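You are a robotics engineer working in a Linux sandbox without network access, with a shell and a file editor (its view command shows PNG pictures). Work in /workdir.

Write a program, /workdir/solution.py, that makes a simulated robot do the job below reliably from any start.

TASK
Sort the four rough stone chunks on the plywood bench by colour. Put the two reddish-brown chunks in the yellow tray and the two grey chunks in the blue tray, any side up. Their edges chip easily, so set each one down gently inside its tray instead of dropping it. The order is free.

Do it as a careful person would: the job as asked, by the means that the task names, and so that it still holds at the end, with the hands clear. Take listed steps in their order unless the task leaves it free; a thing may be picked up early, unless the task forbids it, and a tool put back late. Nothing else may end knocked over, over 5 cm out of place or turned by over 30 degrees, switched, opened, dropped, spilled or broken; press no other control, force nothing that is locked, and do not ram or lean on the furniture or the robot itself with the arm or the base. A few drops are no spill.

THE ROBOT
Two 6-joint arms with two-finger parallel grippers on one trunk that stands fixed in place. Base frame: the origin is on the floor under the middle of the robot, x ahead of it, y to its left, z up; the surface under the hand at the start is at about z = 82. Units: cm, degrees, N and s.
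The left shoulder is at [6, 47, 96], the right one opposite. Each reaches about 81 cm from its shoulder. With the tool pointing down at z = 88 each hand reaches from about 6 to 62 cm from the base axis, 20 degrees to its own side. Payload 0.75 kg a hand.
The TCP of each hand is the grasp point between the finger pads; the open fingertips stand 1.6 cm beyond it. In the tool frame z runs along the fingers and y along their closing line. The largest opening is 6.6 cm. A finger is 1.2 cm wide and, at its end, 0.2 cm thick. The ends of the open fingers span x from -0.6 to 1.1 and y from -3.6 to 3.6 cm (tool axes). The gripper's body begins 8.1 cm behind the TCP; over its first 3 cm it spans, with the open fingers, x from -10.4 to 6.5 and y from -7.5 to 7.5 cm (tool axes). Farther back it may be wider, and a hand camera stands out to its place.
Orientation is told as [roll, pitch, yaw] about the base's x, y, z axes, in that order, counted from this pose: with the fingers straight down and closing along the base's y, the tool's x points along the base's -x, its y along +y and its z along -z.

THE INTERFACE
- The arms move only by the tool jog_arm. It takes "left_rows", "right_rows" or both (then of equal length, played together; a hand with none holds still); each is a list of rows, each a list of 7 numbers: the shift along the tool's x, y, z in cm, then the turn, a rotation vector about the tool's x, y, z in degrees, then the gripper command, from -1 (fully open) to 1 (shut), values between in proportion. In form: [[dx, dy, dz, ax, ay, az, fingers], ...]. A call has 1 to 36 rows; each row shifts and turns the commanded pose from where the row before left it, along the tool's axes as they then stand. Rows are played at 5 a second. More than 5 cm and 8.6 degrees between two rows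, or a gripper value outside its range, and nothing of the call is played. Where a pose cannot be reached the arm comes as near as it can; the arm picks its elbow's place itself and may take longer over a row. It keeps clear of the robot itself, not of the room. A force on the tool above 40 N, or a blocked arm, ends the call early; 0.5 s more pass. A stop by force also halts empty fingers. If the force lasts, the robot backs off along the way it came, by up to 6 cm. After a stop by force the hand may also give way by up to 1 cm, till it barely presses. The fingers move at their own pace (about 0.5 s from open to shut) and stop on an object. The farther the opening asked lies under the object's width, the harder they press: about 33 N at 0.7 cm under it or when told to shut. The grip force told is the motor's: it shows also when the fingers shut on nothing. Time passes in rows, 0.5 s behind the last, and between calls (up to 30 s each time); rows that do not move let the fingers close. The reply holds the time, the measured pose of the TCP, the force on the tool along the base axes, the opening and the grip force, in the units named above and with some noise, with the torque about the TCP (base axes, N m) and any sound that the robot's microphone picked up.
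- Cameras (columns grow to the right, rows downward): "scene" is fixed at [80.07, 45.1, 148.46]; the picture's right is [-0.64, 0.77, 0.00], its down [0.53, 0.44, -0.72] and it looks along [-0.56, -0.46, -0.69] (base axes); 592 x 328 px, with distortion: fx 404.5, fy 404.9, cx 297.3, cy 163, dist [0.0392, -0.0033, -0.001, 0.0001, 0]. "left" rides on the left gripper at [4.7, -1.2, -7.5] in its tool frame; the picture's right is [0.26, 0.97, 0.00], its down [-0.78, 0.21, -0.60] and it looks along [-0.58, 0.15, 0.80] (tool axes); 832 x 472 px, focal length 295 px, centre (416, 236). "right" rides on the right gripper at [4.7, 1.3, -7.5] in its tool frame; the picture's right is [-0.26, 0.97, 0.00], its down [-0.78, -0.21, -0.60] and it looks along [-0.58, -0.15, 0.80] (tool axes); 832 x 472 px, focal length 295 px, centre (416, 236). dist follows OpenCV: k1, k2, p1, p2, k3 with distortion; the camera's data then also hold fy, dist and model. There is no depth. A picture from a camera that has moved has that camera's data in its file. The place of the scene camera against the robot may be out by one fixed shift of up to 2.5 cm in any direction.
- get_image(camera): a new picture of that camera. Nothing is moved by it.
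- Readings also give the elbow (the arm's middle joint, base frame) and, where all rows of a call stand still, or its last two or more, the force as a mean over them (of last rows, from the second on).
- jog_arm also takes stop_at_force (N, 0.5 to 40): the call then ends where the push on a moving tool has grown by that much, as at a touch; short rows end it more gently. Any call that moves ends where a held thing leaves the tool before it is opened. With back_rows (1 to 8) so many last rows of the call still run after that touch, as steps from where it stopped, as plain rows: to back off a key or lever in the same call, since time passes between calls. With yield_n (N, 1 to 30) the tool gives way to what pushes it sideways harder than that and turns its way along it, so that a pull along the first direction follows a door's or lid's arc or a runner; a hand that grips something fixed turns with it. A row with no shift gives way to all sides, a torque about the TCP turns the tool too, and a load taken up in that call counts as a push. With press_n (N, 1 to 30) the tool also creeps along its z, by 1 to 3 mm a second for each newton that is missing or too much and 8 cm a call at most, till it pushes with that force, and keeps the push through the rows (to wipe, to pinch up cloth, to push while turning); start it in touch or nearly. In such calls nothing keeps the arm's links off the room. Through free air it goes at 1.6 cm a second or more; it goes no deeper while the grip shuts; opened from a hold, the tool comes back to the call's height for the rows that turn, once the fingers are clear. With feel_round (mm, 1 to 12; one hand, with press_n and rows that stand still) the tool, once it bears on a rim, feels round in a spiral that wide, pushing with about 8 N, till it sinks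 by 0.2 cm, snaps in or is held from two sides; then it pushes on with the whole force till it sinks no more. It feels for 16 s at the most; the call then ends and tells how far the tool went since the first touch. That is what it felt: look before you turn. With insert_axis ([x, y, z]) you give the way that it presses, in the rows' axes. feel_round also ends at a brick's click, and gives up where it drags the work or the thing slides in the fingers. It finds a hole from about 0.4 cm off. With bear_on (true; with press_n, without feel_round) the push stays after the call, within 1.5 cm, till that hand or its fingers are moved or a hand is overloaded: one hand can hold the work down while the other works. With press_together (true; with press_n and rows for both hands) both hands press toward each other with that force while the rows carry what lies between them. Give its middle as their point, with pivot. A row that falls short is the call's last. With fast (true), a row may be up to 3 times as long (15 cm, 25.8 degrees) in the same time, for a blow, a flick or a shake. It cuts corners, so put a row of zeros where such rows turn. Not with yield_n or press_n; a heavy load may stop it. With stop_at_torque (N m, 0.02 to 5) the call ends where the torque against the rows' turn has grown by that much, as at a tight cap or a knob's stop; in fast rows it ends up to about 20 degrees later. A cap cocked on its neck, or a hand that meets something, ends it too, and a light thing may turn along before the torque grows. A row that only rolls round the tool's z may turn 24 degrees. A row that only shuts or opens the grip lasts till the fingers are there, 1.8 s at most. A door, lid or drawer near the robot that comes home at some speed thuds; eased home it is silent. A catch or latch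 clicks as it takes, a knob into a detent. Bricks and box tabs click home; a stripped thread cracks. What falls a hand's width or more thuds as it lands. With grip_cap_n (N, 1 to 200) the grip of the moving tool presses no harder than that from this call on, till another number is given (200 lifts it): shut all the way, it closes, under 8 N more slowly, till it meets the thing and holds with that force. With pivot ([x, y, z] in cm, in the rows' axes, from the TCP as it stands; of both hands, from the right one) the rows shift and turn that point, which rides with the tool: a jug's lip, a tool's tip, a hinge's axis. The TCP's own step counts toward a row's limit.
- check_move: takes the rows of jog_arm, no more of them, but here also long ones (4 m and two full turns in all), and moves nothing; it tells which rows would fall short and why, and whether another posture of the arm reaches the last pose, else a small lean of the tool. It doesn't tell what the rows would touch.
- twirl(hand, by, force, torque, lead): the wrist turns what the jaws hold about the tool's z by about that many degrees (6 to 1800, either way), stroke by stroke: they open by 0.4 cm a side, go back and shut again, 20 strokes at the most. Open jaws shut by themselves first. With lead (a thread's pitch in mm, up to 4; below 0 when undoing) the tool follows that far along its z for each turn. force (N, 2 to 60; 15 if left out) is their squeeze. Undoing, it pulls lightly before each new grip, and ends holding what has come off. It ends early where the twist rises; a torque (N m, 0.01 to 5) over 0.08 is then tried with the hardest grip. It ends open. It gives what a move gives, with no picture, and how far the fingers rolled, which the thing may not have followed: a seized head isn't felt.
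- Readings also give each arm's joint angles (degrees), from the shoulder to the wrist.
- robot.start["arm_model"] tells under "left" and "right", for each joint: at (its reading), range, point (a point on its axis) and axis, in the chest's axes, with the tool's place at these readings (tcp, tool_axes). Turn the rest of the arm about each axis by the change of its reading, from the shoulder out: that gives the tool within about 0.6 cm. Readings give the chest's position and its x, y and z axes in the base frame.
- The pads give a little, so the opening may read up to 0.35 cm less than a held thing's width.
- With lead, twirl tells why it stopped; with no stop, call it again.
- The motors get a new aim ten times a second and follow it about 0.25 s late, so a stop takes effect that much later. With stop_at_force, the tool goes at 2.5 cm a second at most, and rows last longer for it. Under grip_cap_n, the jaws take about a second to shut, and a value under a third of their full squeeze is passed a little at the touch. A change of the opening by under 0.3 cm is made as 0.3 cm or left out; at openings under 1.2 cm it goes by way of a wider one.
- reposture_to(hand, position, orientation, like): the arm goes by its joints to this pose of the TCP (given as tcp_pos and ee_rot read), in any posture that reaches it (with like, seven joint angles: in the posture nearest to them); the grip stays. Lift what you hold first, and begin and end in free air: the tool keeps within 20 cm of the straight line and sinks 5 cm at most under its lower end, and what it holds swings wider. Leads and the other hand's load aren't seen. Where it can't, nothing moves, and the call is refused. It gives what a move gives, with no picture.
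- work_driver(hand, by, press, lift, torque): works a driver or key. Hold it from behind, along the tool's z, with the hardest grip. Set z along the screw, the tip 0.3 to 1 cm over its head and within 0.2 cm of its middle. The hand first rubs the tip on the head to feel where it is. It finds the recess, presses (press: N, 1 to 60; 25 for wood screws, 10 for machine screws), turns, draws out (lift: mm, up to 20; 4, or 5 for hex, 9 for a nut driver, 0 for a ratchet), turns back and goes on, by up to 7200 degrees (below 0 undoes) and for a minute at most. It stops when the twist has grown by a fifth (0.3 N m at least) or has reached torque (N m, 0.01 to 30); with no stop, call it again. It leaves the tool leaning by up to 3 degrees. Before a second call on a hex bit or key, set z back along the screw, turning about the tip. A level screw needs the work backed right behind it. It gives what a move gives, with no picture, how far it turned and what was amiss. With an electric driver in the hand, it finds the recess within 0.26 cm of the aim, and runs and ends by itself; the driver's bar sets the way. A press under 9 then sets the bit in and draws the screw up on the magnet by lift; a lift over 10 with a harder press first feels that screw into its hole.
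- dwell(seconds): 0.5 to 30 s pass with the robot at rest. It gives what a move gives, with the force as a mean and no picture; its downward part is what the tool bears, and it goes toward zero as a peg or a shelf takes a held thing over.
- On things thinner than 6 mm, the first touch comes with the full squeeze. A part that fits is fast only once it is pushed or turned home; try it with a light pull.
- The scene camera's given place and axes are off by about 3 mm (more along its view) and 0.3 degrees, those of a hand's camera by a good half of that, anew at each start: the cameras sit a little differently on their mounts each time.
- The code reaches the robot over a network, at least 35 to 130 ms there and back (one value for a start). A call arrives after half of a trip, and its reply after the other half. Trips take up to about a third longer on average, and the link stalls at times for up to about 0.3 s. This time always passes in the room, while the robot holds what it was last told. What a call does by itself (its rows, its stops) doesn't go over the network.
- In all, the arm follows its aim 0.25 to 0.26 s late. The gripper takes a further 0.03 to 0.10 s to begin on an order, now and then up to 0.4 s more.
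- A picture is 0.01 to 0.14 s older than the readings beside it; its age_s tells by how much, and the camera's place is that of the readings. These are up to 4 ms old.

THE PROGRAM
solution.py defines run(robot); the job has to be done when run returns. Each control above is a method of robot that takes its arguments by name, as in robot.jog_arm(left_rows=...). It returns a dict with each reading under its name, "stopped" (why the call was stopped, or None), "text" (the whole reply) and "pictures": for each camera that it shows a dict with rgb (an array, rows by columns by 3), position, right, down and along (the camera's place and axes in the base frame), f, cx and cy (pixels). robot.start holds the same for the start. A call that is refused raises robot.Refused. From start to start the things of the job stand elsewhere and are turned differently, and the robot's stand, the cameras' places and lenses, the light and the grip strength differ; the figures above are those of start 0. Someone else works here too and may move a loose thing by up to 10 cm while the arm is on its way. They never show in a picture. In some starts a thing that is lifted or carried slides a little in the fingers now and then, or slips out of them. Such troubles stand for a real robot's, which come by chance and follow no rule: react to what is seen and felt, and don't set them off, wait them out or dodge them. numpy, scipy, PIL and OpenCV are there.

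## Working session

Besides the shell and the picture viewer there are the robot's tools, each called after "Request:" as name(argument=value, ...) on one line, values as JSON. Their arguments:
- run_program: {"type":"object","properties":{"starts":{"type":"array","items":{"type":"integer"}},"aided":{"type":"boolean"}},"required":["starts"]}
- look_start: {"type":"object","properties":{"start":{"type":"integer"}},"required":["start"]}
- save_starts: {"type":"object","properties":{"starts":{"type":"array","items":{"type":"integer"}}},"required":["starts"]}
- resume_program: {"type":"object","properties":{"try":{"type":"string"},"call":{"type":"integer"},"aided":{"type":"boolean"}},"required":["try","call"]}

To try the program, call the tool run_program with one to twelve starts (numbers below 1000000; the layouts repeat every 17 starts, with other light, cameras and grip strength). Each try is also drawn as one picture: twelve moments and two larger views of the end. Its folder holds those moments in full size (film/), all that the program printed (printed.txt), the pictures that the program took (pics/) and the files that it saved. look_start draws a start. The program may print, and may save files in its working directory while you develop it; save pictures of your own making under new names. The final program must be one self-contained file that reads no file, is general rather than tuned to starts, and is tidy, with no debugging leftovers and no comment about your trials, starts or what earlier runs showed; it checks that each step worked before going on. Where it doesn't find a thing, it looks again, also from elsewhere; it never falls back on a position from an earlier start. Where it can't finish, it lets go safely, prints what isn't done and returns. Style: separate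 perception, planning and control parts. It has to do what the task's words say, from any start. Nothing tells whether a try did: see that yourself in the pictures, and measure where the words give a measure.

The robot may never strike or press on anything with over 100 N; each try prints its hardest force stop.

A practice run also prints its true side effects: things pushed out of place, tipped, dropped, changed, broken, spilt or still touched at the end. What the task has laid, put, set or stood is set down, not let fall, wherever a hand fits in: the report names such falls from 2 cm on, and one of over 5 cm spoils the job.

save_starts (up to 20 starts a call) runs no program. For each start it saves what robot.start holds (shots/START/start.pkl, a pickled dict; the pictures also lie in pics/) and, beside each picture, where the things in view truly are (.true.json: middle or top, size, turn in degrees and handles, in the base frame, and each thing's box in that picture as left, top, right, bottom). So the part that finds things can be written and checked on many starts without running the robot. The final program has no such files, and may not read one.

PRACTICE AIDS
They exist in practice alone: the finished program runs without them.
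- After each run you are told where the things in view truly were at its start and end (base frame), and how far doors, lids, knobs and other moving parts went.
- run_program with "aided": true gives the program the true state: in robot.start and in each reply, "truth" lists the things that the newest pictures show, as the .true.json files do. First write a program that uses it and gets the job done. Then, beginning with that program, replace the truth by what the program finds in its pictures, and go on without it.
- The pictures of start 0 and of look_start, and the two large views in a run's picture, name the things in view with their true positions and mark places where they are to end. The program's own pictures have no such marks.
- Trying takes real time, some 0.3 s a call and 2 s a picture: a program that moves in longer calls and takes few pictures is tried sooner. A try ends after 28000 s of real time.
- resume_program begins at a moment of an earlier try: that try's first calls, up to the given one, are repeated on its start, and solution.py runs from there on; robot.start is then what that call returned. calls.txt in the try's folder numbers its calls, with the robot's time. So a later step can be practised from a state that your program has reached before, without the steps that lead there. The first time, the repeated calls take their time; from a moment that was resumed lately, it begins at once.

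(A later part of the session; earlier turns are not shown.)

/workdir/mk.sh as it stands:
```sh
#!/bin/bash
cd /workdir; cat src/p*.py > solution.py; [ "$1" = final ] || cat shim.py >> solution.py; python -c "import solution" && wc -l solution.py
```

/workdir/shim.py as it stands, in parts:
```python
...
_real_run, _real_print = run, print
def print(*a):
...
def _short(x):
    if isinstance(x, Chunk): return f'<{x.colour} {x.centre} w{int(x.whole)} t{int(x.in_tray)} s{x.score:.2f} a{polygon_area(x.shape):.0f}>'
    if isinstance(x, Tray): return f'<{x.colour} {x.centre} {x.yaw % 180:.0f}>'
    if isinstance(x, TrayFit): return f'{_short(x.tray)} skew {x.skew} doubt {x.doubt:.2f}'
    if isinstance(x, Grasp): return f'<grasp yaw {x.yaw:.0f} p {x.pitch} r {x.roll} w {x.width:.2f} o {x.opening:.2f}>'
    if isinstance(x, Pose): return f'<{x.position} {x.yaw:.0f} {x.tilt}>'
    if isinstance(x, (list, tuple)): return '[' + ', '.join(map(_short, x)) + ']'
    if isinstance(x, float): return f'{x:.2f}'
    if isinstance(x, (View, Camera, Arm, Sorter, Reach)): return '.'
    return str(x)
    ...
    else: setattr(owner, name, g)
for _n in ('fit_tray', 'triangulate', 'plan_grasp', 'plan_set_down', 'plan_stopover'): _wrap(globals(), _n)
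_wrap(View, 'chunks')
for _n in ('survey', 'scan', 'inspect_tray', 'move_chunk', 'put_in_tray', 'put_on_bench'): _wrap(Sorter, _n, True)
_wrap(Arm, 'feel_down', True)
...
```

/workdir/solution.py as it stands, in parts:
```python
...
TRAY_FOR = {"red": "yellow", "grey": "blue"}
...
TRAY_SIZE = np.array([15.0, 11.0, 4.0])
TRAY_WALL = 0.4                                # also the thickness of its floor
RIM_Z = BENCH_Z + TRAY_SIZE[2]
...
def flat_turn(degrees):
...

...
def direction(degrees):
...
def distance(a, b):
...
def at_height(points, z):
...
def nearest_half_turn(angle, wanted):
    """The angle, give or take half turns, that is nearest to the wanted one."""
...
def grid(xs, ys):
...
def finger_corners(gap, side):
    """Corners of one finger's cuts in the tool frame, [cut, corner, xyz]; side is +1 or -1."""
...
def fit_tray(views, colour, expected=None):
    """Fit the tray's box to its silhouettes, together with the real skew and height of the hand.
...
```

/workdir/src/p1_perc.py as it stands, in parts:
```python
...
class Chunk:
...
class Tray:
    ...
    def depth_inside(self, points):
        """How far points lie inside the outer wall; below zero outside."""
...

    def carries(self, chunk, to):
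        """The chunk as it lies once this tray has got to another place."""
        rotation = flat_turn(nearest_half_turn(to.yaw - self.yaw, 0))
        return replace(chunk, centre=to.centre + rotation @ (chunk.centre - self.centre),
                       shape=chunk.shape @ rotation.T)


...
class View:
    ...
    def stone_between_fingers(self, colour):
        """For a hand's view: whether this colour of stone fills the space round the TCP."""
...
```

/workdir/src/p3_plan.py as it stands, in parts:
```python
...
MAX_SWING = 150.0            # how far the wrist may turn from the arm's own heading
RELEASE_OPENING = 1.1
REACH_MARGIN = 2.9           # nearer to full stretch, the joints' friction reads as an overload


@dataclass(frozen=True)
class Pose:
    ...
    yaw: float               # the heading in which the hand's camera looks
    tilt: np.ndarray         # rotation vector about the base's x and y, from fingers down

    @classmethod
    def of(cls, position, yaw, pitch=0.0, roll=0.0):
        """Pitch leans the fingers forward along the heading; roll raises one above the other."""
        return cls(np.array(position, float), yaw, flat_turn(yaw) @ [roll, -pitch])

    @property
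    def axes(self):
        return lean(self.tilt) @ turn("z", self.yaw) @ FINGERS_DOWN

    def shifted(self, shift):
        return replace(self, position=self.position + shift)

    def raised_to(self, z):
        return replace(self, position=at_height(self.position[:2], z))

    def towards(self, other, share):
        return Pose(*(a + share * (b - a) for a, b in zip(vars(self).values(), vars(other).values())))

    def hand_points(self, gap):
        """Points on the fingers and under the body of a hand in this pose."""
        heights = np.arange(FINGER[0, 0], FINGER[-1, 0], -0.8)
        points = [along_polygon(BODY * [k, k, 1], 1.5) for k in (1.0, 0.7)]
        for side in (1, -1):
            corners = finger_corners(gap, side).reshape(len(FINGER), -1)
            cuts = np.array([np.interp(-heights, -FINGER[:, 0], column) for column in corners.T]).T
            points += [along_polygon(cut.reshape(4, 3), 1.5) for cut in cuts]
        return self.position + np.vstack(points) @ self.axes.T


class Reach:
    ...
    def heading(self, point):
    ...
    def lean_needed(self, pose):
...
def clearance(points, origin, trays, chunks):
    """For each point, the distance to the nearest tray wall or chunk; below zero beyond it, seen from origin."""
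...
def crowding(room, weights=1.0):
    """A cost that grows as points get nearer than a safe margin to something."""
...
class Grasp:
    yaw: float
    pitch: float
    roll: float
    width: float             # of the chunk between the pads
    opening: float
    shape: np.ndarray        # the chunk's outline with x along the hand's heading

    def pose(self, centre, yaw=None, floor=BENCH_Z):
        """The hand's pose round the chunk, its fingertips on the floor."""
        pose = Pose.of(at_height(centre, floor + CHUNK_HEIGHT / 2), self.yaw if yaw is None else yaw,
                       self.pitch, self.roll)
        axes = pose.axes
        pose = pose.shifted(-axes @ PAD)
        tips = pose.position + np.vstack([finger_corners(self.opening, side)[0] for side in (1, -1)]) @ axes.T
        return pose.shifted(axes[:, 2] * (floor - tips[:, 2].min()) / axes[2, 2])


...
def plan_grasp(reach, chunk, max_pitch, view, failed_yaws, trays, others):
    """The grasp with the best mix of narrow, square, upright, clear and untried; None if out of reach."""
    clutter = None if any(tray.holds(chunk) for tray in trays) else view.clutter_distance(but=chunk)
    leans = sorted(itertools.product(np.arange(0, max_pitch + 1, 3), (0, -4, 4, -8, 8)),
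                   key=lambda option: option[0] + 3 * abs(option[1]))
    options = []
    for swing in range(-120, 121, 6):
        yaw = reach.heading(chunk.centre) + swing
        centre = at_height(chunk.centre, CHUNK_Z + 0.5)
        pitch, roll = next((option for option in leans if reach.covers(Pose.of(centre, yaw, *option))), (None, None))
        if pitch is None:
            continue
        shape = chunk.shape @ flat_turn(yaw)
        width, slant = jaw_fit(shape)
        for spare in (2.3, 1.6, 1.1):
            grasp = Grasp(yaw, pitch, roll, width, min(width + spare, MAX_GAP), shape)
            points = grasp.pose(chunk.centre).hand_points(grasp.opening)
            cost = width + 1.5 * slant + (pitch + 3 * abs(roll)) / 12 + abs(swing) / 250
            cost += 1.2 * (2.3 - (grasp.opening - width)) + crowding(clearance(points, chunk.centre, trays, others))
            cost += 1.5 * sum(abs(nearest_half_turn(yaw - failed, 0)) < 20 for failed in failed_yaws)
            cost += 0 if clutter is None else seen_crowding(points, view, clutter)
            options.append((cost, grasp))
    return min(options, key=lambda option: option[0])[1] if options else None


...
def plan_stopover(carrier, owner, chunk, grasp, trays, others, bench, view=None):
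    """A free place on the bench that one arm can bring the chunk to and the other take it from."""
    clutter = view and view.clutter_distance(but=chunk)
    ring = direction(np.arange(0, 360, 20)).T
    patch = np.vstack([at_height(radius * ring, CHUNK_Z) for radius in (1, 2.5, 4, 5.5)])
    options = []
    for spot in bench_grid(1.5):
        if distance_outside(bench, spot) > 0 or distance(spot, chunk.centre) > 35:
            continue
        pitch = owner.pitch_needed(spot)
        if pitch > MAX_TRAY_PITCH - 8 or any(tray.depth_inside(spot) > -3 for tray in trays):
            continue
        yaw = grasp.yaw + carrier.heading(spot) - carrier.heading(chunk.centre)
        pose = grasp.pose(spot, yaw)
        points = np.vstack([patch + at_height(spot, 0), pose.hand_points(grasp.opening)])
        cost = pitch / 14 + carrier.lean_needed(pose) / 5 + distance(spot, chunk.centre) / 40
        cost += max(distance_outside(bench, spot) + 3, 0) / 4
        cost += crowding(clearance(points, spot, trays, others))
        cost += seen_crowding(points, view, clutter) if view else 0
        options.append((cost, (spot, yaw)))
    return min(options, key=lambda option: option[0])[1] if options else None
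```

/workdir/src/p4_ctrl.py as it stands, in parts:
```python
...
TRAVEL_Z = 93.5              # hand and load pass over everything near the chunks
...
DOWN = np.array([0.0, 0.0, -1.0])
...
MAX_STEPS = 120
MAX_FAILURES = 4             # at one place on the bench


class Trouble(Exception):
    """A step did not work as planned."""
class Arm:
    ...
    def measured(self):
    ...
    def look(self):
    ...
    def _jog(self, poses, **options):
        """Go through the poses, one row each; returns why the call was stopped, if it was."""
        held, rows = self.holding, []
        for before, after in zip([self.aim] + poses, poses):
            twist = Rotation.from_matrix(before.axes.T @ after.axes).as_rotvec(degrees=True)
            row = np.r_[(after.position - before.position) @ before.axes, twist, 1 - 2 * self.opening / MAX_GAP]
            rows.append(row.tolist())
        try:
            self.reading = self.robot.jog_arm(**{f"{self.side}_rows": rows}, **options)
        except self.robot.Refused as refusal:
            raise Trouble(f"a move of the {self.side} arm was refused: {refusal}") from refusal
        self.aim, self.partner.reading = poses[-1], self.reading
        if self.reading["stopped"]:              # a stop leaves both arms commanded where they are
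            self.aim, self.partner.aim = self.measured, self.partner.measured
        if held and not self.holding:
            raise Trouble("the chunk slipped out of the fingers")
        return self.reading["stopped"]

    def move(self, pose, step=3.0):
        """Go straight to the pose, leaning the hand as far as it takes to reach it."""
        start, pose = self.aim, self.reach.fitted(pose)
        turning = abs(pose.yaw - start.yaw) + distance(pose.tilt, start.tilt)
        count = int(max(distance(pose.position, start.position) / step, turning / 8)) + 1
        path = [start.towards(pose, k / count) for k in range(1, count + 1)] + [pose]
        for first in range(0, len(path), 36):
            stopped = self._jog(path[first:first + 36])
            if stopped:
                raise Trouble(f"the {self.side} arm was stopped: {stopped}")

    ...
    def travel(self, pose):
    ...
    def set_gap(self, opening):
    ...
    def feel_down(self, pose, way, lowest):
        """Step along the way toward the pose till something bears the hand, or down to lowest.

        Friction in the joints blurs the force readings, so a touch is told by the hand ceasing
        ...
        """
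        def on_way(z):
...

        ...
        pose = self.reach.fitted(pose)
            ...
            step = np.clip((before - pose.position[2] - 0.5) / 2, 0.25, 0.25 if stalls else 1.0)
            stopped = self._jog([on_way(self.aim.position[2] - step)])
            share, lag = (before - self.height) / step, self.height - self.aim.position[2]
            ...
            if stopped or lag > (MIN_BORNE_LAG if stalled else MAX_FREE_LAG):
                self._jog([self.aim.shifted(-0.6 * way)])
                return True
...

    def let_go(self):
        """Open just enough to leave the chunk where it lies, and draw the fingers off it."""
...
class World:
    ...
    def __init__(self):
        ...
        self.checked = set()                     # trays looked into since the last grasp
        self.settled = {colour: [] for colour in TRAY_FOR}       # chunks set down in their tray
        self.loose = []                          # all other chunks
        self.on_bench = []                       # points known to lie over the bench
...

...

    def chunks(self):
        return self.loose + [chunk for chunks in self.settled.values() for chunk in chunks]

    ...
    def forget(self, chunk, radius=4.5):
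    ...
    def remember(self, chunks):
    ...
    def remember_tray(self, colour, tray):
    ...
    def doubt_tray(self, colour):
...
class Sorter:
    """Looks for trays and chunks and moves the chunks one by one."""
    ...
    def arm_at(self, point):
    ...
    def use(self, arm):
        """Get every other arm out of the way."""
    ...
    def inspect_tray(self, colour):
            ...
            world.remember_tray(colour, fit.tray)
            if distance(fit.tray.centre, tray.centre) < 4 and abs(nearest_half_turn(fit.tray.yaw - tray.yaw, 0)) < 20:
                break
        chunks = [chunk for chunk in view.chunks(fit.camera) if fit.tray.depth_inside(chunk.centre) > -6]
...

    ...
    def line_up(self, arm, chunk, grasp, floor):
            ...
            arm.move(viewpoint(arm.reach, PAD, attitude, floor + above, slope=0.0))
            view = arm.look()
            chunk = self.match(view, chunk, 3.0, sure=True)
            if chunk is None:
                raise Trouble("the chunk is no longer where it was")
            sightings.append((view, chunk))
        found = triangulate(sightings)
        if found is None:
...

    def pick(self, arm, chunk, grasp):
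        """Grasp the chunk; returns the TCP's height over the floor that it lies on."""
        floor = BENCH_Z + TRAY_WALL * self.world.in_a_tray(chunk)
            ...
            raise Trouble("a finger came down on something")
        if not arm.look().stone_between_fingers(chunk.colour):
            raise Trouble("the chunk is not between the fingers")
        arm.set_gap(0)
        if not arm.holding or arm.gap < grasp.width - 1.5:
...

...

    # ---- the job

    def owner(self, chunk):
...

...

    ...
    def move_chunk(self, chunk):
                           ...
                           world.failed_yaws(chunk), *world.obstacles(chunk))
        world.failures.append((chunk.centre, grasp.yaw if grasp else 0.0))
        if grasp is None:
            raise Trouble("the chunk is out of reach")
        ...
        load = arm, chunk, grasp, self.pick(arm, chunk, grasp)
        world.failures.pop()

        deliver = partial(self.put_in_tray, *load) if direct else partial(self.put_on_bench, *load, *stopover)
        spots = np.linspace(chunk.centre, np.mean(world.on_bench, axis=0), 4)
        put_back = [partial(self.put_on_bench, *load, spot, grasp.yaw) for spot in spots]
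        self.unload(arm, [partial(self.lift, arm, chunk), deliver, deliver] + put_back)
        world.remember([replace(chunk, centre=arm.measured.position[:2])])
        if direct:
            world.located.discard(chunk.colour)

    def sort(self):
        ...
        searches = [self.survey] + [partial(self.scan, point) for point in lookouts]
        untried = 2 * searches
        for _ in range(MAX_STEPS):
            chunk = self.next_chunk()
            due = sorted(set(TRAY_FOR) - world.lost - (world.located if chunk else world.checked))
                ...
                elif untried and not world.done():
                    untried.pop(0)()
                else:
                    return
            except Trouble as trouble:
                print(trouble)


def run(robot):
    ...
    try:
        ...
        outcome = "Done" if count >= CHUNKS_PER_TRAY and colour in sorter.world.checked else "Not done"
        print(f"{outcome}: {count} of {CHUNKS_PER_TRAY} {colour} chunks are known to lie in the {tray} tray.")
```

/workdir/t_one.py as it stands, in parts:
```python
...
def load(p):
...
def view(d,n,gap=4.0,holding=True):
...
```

```bash
cd /workdir && cp -r src src_v4 && python3 - <<'EOF'
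def edit(path, pairs):
    s = open(path).read()
    for a, b in pairs:
        assert s.count(a) == 1, (path, a, s.count(a))
        s = s.replace(a, b)
    open(path, 'w').write(s)

edit('src/p1_perc.py', [
('''    def carries(self, chunk, to):
''', '''    def is_near(self, other, shift, degrees):
        return distance(self.centre, other.centre) < shift and abs(nearest_half_turn(self.yaw - other.yaw, 0)) < degrees

    def carries(self, chunk, to):
'''),
])

edit('src/p3_plan.py', [
('''RELEASE_OPENING = 1.1
''', '''RELEASE_OPENING = 1.1
WALL_OPENING = 3.6           # of fingers that come down astride a tray's wall
WALL_MARGIN = 0.3            # a fingertip any nearer to a wall may be on its other side
'''),
('''    def hand_points(self, gap):
''', '''    def fingertips(self, gap):
        return self.position + np.vstack([finger_corners(gap, side)[0] for side in (1, -1)]) @ self.axes.T

    def hand_points(self, gap):
'''),
('''    shape: np.ndarray        # the chunk's outline with x along the hand's heading
''', '''    shape: np.ndarray        # the chunk's outline with x along the hand's heading
    clear: bool = False      # the open hand touches no tray and no other chunk
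'''),
('''        tips = pose.position + np.vstack([finger_corners(self.opening, side)[0] for side in (1, -1)]) @ axes.T
        return pose.shifted(axes[:, 2] * (floor - tips[:, 2].min()) / axes[2, 2])
''', '''        return pose.shifted(axes[:, 2] * (floor - pose.fingertips(self.opening)[:, 2].min()) / axes[2, 2])
'''),
('''            points = grasp.pose(chunk.centre).hand_points(grasp.opening)
            cost = width + 1.5 * slant + (pitch + 3 * abs(roll)) / 12 + abs(swing) / 250
            cost += 1.2 * (2.3 - (grasp.opening - width)) + crowding(clearance(points, chunk.centre, trays, others))
''', '''            pose = grasp.pose(chunk.centre)
            points = pose.hand_points(grasp.opening)
            room = clearance(points, chunk.centre, trays, others)
            grasp.clear = room.min() > 0
            cost = width + 1.5 * slant + (pitch + 3 * abs(roll)) / 12 + abs(swing) / 250
            cost += 1.2 * (2.3 - (grasp.opening - width)) + crowding(room)
            cost += 10 * max(WALL_MARGIN - clearance(pose.fingertips(grasp.opening), chunk.centre, trays, []).min(), 0)
'''),
('''        options.append((cost, (spot, yaw)))
    return min(options, key=lambda option: option[0])[1] if options else None
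''', '''        options.append((cost, (spot, yaw)))
    return min(options, key=lambda option: option[0])[1] if options else None


def plan_slide(reach, tray, home, other_trays, chunks):
    """Two poses of a hand astride one wall of the tray: where it stands, and where it is to stand."""
    home = replace(home, yaw=nearest_half_turn(home.yaw, tray.yaw))
    end, side = (TRAY_SIZE[:2] - TRAY_WALL) / 2
    holds = [(point, 0) for point in grid((0, -3, 3), (-side, side))]
    holds += itertools.product(grid((-end, end), (0,)), (-90, 90))
    options = []
    for point, swing in holds:
        poses = [Pose.of(at_height(place.centre + flat_turn(place.yaw) @ point, RIM_Z), place.yaw + swing)
                 for place in (tray, home)]
        cost = crowding(clearance(poses[0].hand_points(WALL_OPENING), tray.centre, other_trays, chunks))
        cost += sum(reach.lean_needed(pose) / 4 + abs(pose.yaw - reach.heading(tray.centre)) / 90 for pose in poses)
        options.append((cost, poses))
    return min(options, key=lambda option: option[0])[1]
'''),
])

edit('src/p4_ctrl.py', [
('''MAX_FAILURES = 4             # at one place on the bench
''', '''MAX_FAILURES = 4             # at one place on the bench
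MAX_SLIDES = 3
'''),
('''    @property
    def holding(self):
        return self.opening == 0 and self.gap > 1.8
''', '''    @property
    def shut(self):
        return self.opening == 0

    @property
    def holding(self):
        return self.shut and self.gap > 1.8
'''),
('''        self.settled = {colour: [] for colour in TRAY_FOR}       # chunks set down in their tray
''', '''        self.homes = {}                          # the trays as they stood before a chunk slipped
        self.settled = {colour: [] for colour in TRAY_FOR}       # chunks that are to stay in their tray
'''),
('''    def chunks(self):
        return self.loose +''', '''    def knocked_aside(self):
        return [colour for colour, home in self.homes.items()
                if colour not in self.lost and not self.trays[colour].is_near(home, 3.0, 18)]

    def chunks(self):
        return self.loose +'''),
('''            if distance(fit.tray.centre, tray.centre) < 4 and abs(nearest_half_turn(fit.tray.yaw - tray.yaw, 0)) < 20:
''', '''            if fit.tray.is_near(tray, 4.0, 20):
'''),
('''    def pick(self, arm, chunk, grasp):
''', '''    def wall_in_the_way(self, arm, view, chunk):
        """Whether closing the fingers might catch a tray's wall along with the chunk."""
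        tips = arm.measured.fingertips(arm.gap)
        for tray in self.world.trays.values():
            if tray.depth_inside(chunk.centre) > -6:
                fit = fit_tray([view], tray.colour, tray)
                if clearance(tips, chunk.centre, [fit.tray], []).min() < WALL_MARGIN if fit else tray.holds(chunk):
                    return True
        return False

    def pick(self, arm, chunk, grasp):
'''),
('''        if not arm.look().stone_between_fingers(chunk.colour):
            raise Trouble("the chunk is not between the fingers")
''', '''        view = arm.look()
        if not view.stone_between_fingers(chunk.colour):
            raise Trouble("the chunk is not between the fingers")
        if self.wall_in_the_way(arm, view, chunk):
            raise Trouble("a tray's wall is in the fingers' way")
'''),
('''    # ---- the job
''', '''    def slide_back(self, colour):
        """Take a tray that a slipped chunk has knocked aside by its wall, and slide it to where it stood."""
        world = self.world
        tray, home = world.trays[colour], world.homes[colour]
        arm = self.use(self.arm_at(tray.centre))
        others = [other for other in world.trays.values() if other is not tray]
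        start, end = plan_slide(arm.reach, tray, home, others, world.chunks())
        arm.travel(start.raised_to(TRAVEL_Z))
        arm.opening = WALL_OPENING
        world.doubt_tray(colour)
        if arm.feel_down(start, DOWN, lowest=RIM_Z):
            raise Trouble("a finger came down on something")
        try:
            arm.set_gap(0)
            if arm.holding:
                raise Trouble("the fingers caught more than the tray's wall")
            arm.move(end.raised_to(arm.aim.position[2]), step=0.6)
            world.remember_tray(colour, home)
        finally:
            arm.let_go()

    # ---- the job
'''),
('''        world.failures.append((chunk.centre, grasp.yaw if grasp else 0.0))
''', '''        if world.trays[chunk.colour].holds(chunk) and not (grasp and grasp.clear):
            print("a chunk lies too tight in its own tray to be taken up again, so it stays there")
            world.forget(chunk, 3.0)
            world.settled[chunk.colour].append(chunk)
            return
        world.failures.append((chunk.centre, grasp.yaw if grasp else 0.0))
'''),
('''        world.failures.pop()

''', '''        world.failures.pop()
        trays = dict(world.trays)

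'''),
('''        world.remember([replace(chunk, centre=arm.measured.position[:2])])
''', '''        world.remember([replace(chunk, centre=arm.measured.position[:2])])
        if arm.shut:                             # the chunk was not let go but slipped
            world.homes = {**trays, **world.homes}
'''),
('''        untried = 2 * searches
        for _ in range(MAX_STEPS):
''', '''        untried, slides = 2 * searches, 0
        for _ in range(MAX_STEPS):
'''),
('''                    untried.pop(0)()
                else:
''', '''                    untried.pop(0)()
                elif world.knocked_aside() and slides < MAX_SLIDES:
                    slides += 1
                    self.slide_back(world.knocked_aside()[0])
                else:
'''),
('''chunks are known to lie in the {tray} tray.")
''', '''chunks are known to lie in the {tray} tray.")
    for colour in sorter.world.knocked_aside():
        print(f"Not done: the {TRAY_FOR[colour]} tray is not back where it stood.")
'''),
])
EOF
sed -i "s/'put_in_tray', 'put_on_bench')/'put_in_tray', 'put_on_bench', 'slide_back')/; s/'plan_set_down', 'plan_stopover')/'plan_set_down', 'plan_stopover', 'plan_slide')/; s/o {x.opening:.2f}>/o {x.opening:.2f} clear {x.clear}>/" shim.py
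cat > inj_resume.py <<'EOF'

# resume of 20412 after the slip: give the fresh World what the run knew
_init0 = Sorter.__init__
def _init1(self, robot):
    st = _pk.load(open('/workdir/shots/12/start.pkl', 'rb')) if False else None
    pics = {}
    for c in ('left', 'right', 'scene'):
        pics[c] = robot.get_image(camera=c)['pictures'][c]
    robot.start = dict(robot.start, pictures=pics)
    _real_print(list(robot.start))
    _init0(self, robot)
    w = self.world
    w.homes = {'red': Tray('yellow', np.array([49.2, 16.6]), -11.), 'grey': Tray('blue', np.array([42.6, -20.4]), 9.)}
    sq = direction(np.arange(0, 360, 30)).T * 2.2
    w.settled['grey'] = [Chunk('grey', np.array([46.0, -19.5]), sq, np.zeros(2), True, True, .1)]
    w.settled['red'] = [Chunk('red', np.array([52.0, 15.4]), sq, np.zeros(2), True, True, .1)]
    w.trays = dict(w.homes); w.lost = set()
    w.loose = [Chunk('grey', np.array([56.6, -2.7]), sq, np.zeros(2), True, False, .1), Chunk('red', np.array([43.2, 16.3]), sq, np.zeros(2), True, False, .1)]
    w.on_bench = [np.array(p) for p in ([38.4, -9.1], [44.7, 3.2], [56.6, 6.1])]
Sorter.__init__ = _init1
EOF
./mk.sh && cat inj_resume.py >> solution.py && python3 -c "import solution"; awk 'length>120' src/p*.py
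```

```text
1395 solution.py
```

Request:
resume_program(try="033_start20412", call=116)

```text
start 20412: the program ran to its end; ended at 318 s after 179 calls; force stops 0; side effects: count tray was pushed out of place; picture: runs/037_start20412/film.png
truly, at the start (base frame, cm): rock sample middle [44.7, 3.2, 83.5], turned 165.0 degrees; parts tray middle [49.1, 16.6, 84.0], turned -11.0 degrees; rock sample middle [38.4, -9.1, 83.5], turned -84.0 degrees; parts tray middle [42.6, -20.4, 84.0], turned -171.0 degrees; rock sample middle [56.6, 6.1, 83.5], turned 1.0 degrees; rock sample middle [56.6, -2.7, 83.5], turned -118.0 degrees; blue servo horn middle [63.7, 24.7, 86.3], turned to -40.0 degrees (shut -80.0, open 80.0); circuit board middle [64.2, 8.2, 82.8], turned -92.0 degrees; servo middle [64.0, 26.2, 83.8], turned -86.0 degrees; circuit board middle [64.2, -1.8, 82.8], turned -90.0 degrees; red servo horn middle [64.3, 32.8, 86.3], turned to 50.0 degrees (shut -80.0, open 80.0); servo middle [64.0, 34.2, 83.8], turned -96.0 degrees; circuit board middle [64.2, -11.8, 82.8], turned -89.0 degrees; servo tester dial middle [75.0, 19.0, 88.2], turned to 0.0 degrees (shut 0.0, open 120.0)
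truly, at the end (base frame, cm): rock sample middle [49.5, 18.2, 83.9], turned 159.0 degrees; parts tray middle [47.4, 21.8, 84.0], turned -41.0 degrees; rock sample middle [46.0, -19.5, 83.9], turned 179.0 degrees; parts tray middle [42.6, -20.4, 84.0], turned -171.0 degrees; rock sample middle [46.4, 26.8, 83.7], turned 143.0 degrees; rock sample middle [39.6, -20.5, 83.5], turned -178.0 degrees; battery cell middle [64.0, -41.8, 85.2], turned -70.0 degrees; servo middle [64.0, 34.2, 83.8], turned -96.0 degrees; blue servo horn middle [63.7, 24.7, 86.3], turned to -40.0 degrees (shut -80.0, open 80.0); servo middle [64.0, 26.2, 83.8], turned -86.0 degrees; battery cell middle [64.0, -23.8, 85.2], turned -70.0 degrees; soldering station switch middle [58.8, -69.0, 86.0], turned to -0.0 degrees (shut 0.0, open 24.0); iron lead middle [44.7, -77.1, 82.7]
truly, parts that move: blue servo horn turns from -80 (shut) to 80 (open) degrees: -40 at the start, -40 to -40 on the way, -40 at the end; red servo horn turns from -80 (shut) to 80 (open) degrees: 50 at the start, 50 to 50 on the way, 50 at the end; servo tester dial turns from 0 (shut) to 120 (open) degrees: 0 at the start, 0 to 0 on the way, 0 at the end; board programmer safety lid turns from 0 (shut) to 100 (open) degrees: -0 at the start, -0 to -0 on the way, -0 at the end; board programmer flash key slides from 0 (shut) to 3 (open) mm: -0 at the start, -0 to -0 on the way, -0 at the end; board programmer firmware dial turns from 0 (shut) to 120 (open) degrees: 0 at the start, 0 to 0 on the way, 0 at the end; cell tester contact arm turns from 0 (shut) to 110 (open) degrees: 110 at the start, 110 to 110 on the way, 110 at the end; soldering station switch turns from 0 (shut) to 24 (open) degrees: -0 at the start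, -0 to -0 on the way, -0 at the end
['stopped', 'text', 'time_s', 'left_tcp_pos', 'left_ee_rot', 'left_ft_force', 'left_torque', 'left_finger_gap', 'left_gripper_force', 'left_joint angles', 'left_elbow', 'right_tcp_pos', 'right_ee_rot', 'right_ft_force', 'right_torque', 'right_finger_gap', 'right_gripper_force', 'right_joint angles', 'right_elbow', "left joints allow a turn about the tool's z of", 'chest position', 'chest axes', 'stopped in row 6 (left hand)', 'pictures', 'arm_model']
a chunk lies too tight in its own tray to be taken up again, so it stays there
the chunk slipped out of the fingers
the chunk slipped out of the fingers
the chunk slipped out of the fingers
the chunk slipped out of the fingers
Done: 2 of 2 red chunks are known to lie in the yellow tray.
Done: 2 of 2 grey chunks are known to lie in the blue tray.
Not done: the yellow tray is not back where it stood.
```

```bash
cd /workdir && grep -n -B4 -A3 "slipped" runs/037_start20412/trace.txt | cut -c1-230; echo; grep -n ">> \|plan_" runs/037_start20412/trace.txt | grep -v feel_down | cut -c1-200
```

```text
104-  70 t203.2 r n2 [46.55, -5.78, 83.82] [-4.0, -3.0, 69.4] lag [0.26 0.02 0.12] F [-14.5, -14.9, 1.8] gap 4.12 33.2 
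105-  71 t205.0 r n6 [46.3, -5.96, 91.21] [-4.5, -3.5, 69.7] lag [ 0.01 -0.16 -2.29] F [15.7, 16.5, -0.7] gap 3.13 0.1 
106->> put_in_tray [., <grey [46.14 -6.45] w1 t0 s0.18 a15>, <grasp yaw 69 p 0.0 r 0 w 3.95 o 6.25 clear True>, 1.82]
107-  72 t205.9 r n10 [46.31, -5.98, 91.43] [-4.6, -3.7, 69.4] lag [ 8.43 15.8  -5.07] F [6.9, 8.1, 3.5] gap 0.0 25.3 stopped in row 1 (right hand): the held thing left the tool; the commanded pose is now the measured one
108:!! the chunk slipped out of the fingers
109->> inspect_tray [grey]
110-  73 t207.2 r n3 [46.28, -5.95, 91.84] [-4.7, -4.2, 69.5] lag [-0.03  0.03 -1.66] F [21.9, 22.6, 1.9] gap 0.0 25.3 
111-  74 t209.6 r n9 [39.09, -21.3, 99.36] [-0.1, 0.3, 13.4] lag [ 0.23  0.25 -0.64] F [12.4, 9.5, 0.8] gap 6.6 0.0 
--
201-     feel_down -> False 
202-  137 t272.0 l n2 [53.22, 23.73, 85.59] [0.1, 0.2, -41.8] lag [0.1  0.02 0.2 ] F [-17.9, 8.4, 0.9] gap 0.3 33.2 
203-  138 t273.7 l n2 [53.25, 23.77, 85.58] [0.3, 0.2, -41.9] lag [0.13 0.06 0.19] F [-2.2, 1.5, 0.2] gap 1.4 0.0 
204-  139 t275.5 l n6 [53.03, 23.91, 91.17] [-0.4, 2.8, -41.8] lag [-0.09  0.2  -2.33] F [1.9, -1.1, -8.3] gap 1.4 0.1 
205:!! the chunk slipped out of the fingers
206->> inspect_tray [red]
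207-  140 t277.1 l n5 [44.55, 24.57, 98.7] [-0.2, 1.7, -41.7] lag [ 0.43 -0.06 -1.3 ] F [18.6, -8.7, 1.1] gap 6.6 0.1 
208-  141 pic left
--
227-     feel_down -> False 
228-  155 t290.6 l n2 [53.32, 23.71, 85.91] [0.3, 0.0, -41.7] lag [ 0.26 -0.05  0.29] F [5.8, -2.7, 9.1] gap 0.3 33.3 
229-  156 t292.1 l n2 [53.32, 23.7, 85.81] [0.3, -0.1, -41.7] lag [ 0.26 -0.06  0.19] F [11.0, -5.0, 2.2] gap 1.4 0.0 
230-  157 t293.7 l n5 [52.91, 23.92, 91.17] [-0.5, 2.7, -41.6] lag [-0.15  0.16 -2.33] F [1.3, -0.8, -8.1] gap 1.4 0.1 
231:!! the chunk slipped out of the fingers
232->> inspect_tray [red]
233-  158 t295.3 l n5 [44.37, 24.78, 98.52] [-0.1, 1.8, -41.6] lag [ 0.32  0.1  -1.48] F [17.2, -9.8, 0.0] gap 6.6 0.0 
234-  159 pic left
--
254-     feel_down -> False 
255-  174 t309.7 l n2 [53.43, 23.78, 85.77] [0.3, -0.3, -41.6] lag [ 0.21 -0.03  0.38] F [7.3, -3.6, 9.2] gap 0.3 33.0 
256-  175 t311.4 l n2 [53.43, 23.78, 85.68] [0.3, -0.3, -41.5] lag [ 0.21 -0.03  0.29] F [11.5, -6.1, 1.8] gap 1.4 0.0 
257-  176 t313.2 l n6 [53.13, 23.97, 91.18] [-0.5, 2.7, -41.5] lag [-0.09  0.16 -2.32] F [0.4, 0.8, -8.5] gap 1.4 0.0 
258:!! the chunk slipped out of the fingers
259->> inspect_tray [red]
260-  177 t314.8 l n5 [44.6, 24.68, 98.69] [-0.1, 1.7, -41.4] lag [ 0.38 -0.03 -1.31] F [12.3, -5.8, -0.8] gap 6.58 0.2 
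261-  178 pic left

4:>> inspect_tray [grey]
10:>> inspect_tray [red]
19:>> move_chunk [<red [46.54 26.79] w1 t1 s0.17 a18>]
25:     plan_grasp -> <grasp yaw 27 p 0.0 r 0 w 5.31 o 6.41 clear False> 
27:>> move_chunk [<grey [56.6 -2.7] w1 t0 s0.10 a15>]
32:     plan_grasp -> <grasp yaw 5 p 33.0 r 0 w 4.40 o 6.60 clear True> 
33:     plan_stopover -> [[46.5 -7. ], 8.63] 
36:     plan_stopover -> [[45.  -5.5], 10.76] 
58:>> put_on_bench [., <grey [55.8  -4.17] w1 t0 s0.17 a15>, <grasp yaw 5 p 33.0 r 0 w 4.40 o 6.60 clear True>, 2.02, [45.  -5.5], 10.76]
80:>> move_chunk [<grey [44.98 -5.67] w1 t0 s0.17 a15>]
84:     plan_grasp -> <grasp yaw 69 p 0.0 r 0 w 3.95 o 6.25 clear True> 
106:>> put_in_tray [., <grey [46.14 -6.45] w1 t0 s0.18 a15>, <grasp yaw 69 p 0.0 r 0 w 3.95 o 6.25 clear True>, 1.82]
109:>> inspect_tray [grey]
115:>> move_chunk [<grey [46.31 -5.98] w1 t0 s0.18 a15>]
122:     plan_grasp -> <grasp yaw 76 p 0.0 r 0 w 4.06 o 6.36 clear True> 
146:>> put_in_tray [., <grey [40.64 -2.29] w1 t0 s0.18 a15>, <grasp yaw 76 p 0.0 r 0 w 4.06 o 6.36 clear True>, 1.71]
153:     plan_set_down -> [[ 39.88 -21.35], 13.16] (0.6s)
173:>> inspect_tray [grey]
178:>> inspect_tray [red]
184:>> slide_back [red]
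185:     plan_slide -> [<[53.12 23.71 86.  ] -42 [0. 0.]>, <[53.16 21.23 86.  ] -11 [0. 0.]>] 
206:>> inspect_tray [red]
211:>> slide_back [red]
212:     plan_slide -> [<[53.06 23.76 86.  ] -42 [0. 0.]>, <[53.16 21.23 86.  ] -11 [0. 0.]>] 
232:>> inspect_tray [red]
237:>> slide_back [red]
238:     plan_slide -> [<[53.22 23.81 86.  ] -42 [0. 0.]>, <[53.16 21.23 86.  ] -11 [0. 0.]>] 
259:>> inspect_tray [red]
```

View /workdir/runs/037_start20412/film.png

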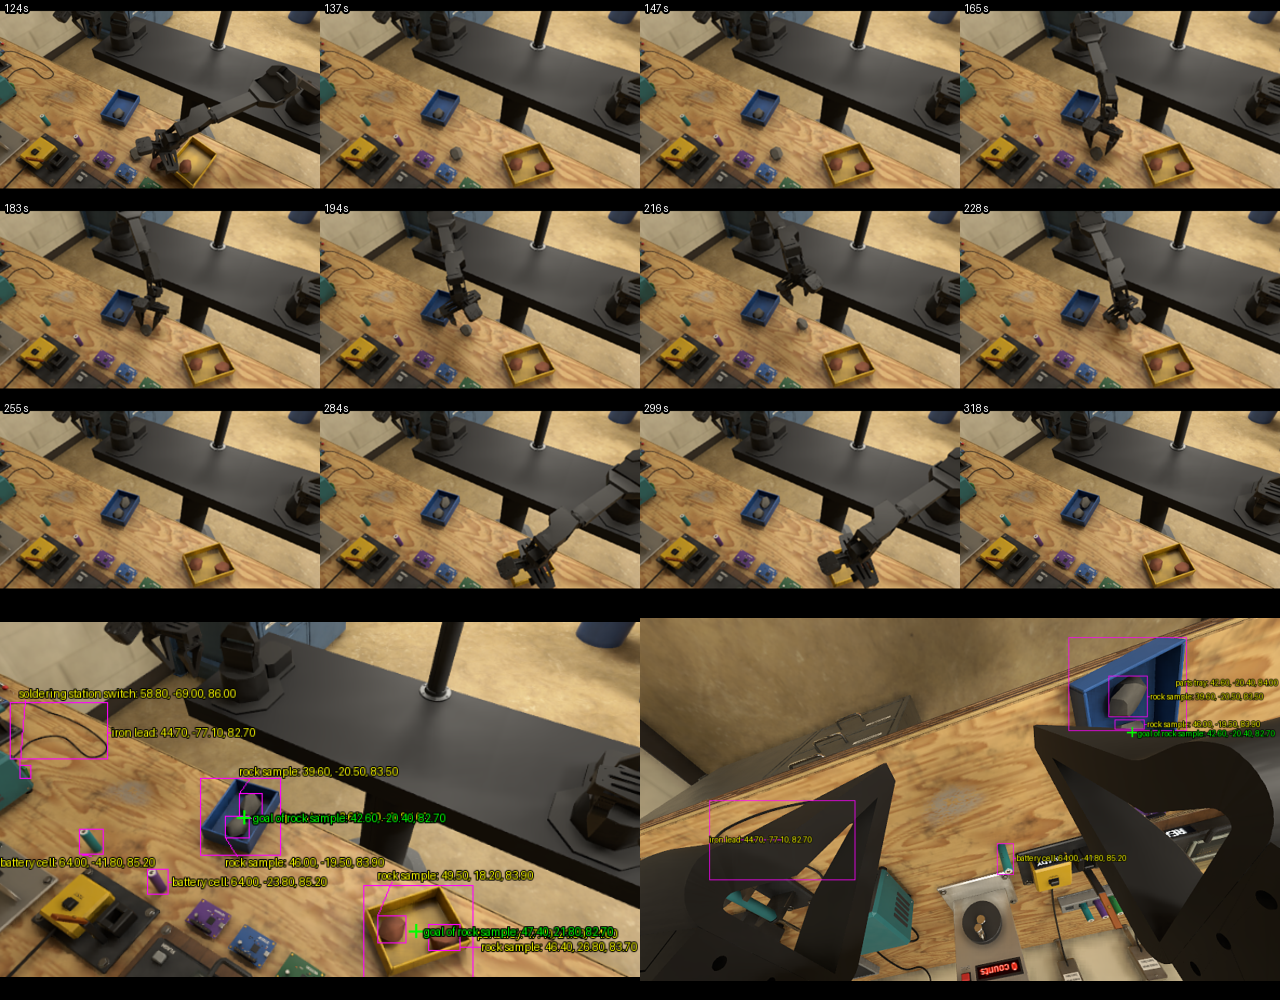

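```bash
cd /workdir && cat > ed.py <<'EOF'
def edit(path, pairs):
    s = open(path).read()
    for a, b in pairs:
        assert s.count(a) == 1, (path, a, s.count(a))
        s = s.replace(a, b)
    open(path, 'w').write(s)
EOF
python3 - <<'EOF'
from ed import edit
edit('src/p4_ctrl.py', [
('''        """Go through the poses, one row each; returns why the call was stopped, if it was."""
        held, rows = self.holding, []
''', '''        """Go through the poses, one row each."""
        rows = []
'''),
('''            self.aim, self.partner.aim = self.measured, self.partner.measured
        if held and not self.holding:
''', '''            self.aim, self.partner.aim = self.measured, self.partner.measured

    def _follow(self, poses):
        """Jog with the grip unchanged; returns why the call was stopped, if it was."""
        held = self.holding
        self._jog(poses)
        if held and not self.holding:
'''),
('stopped = self._jog(path[first:first + 36])', 'stopped = self._follow(path[first:first + 36])'),
('stopped = self._jog([on_way(', 'stopped = self._follow([on_way('),
('self._jog([self.aim.shifted(-0.6 * way)])', 'self._follow([self.aim.shifted(-0.6 * way)])'),
('''            if arm.holding:
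                raise Trouble("the fingers caught more than the tray's wall")
''', '''            if not 0.1 < arm.gap < TRAY_WALL + 0.5:
                raise Trouble("the fingers did not close on the tray's wall")
'''),
])
EOF
./mk.sh && cat inj_resume.py >> solution.py && python3 -c "import solution"
```

```text
1400 solution.py
```

Request:
resume_program(try="033_start20412", call=116)

```text
start 20412: the program ran to its end; ended at 249 s after 109 calls; force stops 0; side effects: none; picture: runs/038_start20412/film.png
truly, at the start (base frame, cm): rock sample middle [44.7, 3.2, 83.5], turned 165.0 degrees; parts tray middle [49.1, 16.6, 84.0], turned -11.0 degrees; rock sample middle [38.4, -9.1, 83.5], turned -84.0 degrees; parts tray middle [42.6, -20.4, 84.0], turned -171.0 degrees; rock sample middle [56.6, 6.1, 83.5], turned 1.0 degrees; rock sample middle [56.6, -2.7, 83.5], turned -118.0 degrees; blue servo horn middle [63.7, 24.7, 86.3], turned to -40.0 degrees (shut -80.0, open 80.0); circuit board middle [64.2, 8.2, 82.8], turned -92.0 degrees; servo middle [64.0, 26.2, 83.8], turned -86.0 degrees; circuit board middle [64.2, -1.8, 82.8], turned -90.0 degrees; red servo horn middle [64.3, 32.8, 86.3], turned to 50.0 degrees (shut -80.0, open 80.0); servo middle [64.0, 34.2, 83.8], turned -96.0 degrees; circuit board middle [64.2, -11.8, 82.8], turned -89.0 degrees; servo tester dial middle [75.0, 19.0, 88.2], turned to 0.0 degrees (shut 0.0, open 120.0)
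truly, at the end (base frame, cm): rock sample middle [52.1, 14.6, 83.9], turned -175.0 degrees; parts tray middle [49.0, 16.8, 84.0], turned -12.0 degrees; rock sample middle [46.1, -20.2, 83.9], turned 175.0 degrees; parts tray middle [42.6, -21.8, 84.0], turned 179.0 degrees; rock sample middle [45.4, 20.7, 83.7], turned 172.0 degrees; rock sample middle [40.5, -21.5, 83.5], turned 65.0 degrees; battery cell middle [64.0, -41.8, 85.2], turned -70.0 degrees; servo middle [64.0, 34.2, 83.8], turned -96.0 degrees; blue servo horn middle [63.7, 24.7, 86.3], turned to -40.0 degrees (shut -80.0, open 80.0); servo middle [64.0, 26.2, 83.8], turned -86.0 degrees; battery cell middle [64.0, -23.8, 85.2], turned -70.0 degrees; soldering station switch middle [58.8, -69.0, 86.0], turned to -0.0 degrees (shut 0.0, open 24.0); iron lead middle [44.7, -77.1, 82.7]
truly, parts that move: blue servo horn turns from -80 (shut) to 80 (open) degrees: -40 at the start, -40 to -40 on the way, -40 at the end; red servo horn turns from -80 (shut) to 80 (open) degrees: 50 at the start, 50 to 50 on the way, 50 at the end; servo tester dial turns from 0 (shut) to 120 (open) degrees: 0 at the start, 0 to 0 on the way, 0 at the end; board programmer safety lid turns from 0 (shut) to 100 (open) degrees: -0 at the start, -0 to -0 on the way, -0 at the end; board programmer flash key slides from 0 (shut) to 3 (open) mm: -0 at the start, -0 to -0 on the way, -0 at the end; board programmer firmware dial turns from 0 (shut) to 120 (open) degrees: 0 at the start, 0 to 0 on the way, 0 at the end; cell tester contact arm turns from 0 (shut) to 110 (open) degrees: 110 at the start, 110 to 110 on the way, 110 at the end; soldering station switch turns from 0 (shut) to 24 (open) degrees: -0 at the start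, -0 to -0 on the way, -0 at the end
['stopped', 'text', 'time_s', 'left_tcp_pos', 'left_ee_rot', 'left_ft_force', 'left_torque', 'left_finger_gap', 'left_gripper_force', 'left_joint angles', 'left_elbow', 'right_tcp_pos', 'right_ee_rot', 'right_ft_force', 'right_torque', 'right_finger_gap', 'right_gripper_force', 'right_joint angles', 'right_elbow', "left joints allow a turn about the tool's z of", 'chest position', 'chest axes', 'stopped in row 6 (left hand)', 'pictures', 'arm_model']
a chunk lies too tight in its own tray to be taken up again, so it stays there
the chunk slipped out of the fingers
no chunk lies where one was expected
Done: 2 of 2 red chunks are known to lie in the yellow tray.
Done: 2 of 2 grey chunks are known to lie in the blue tray.
```

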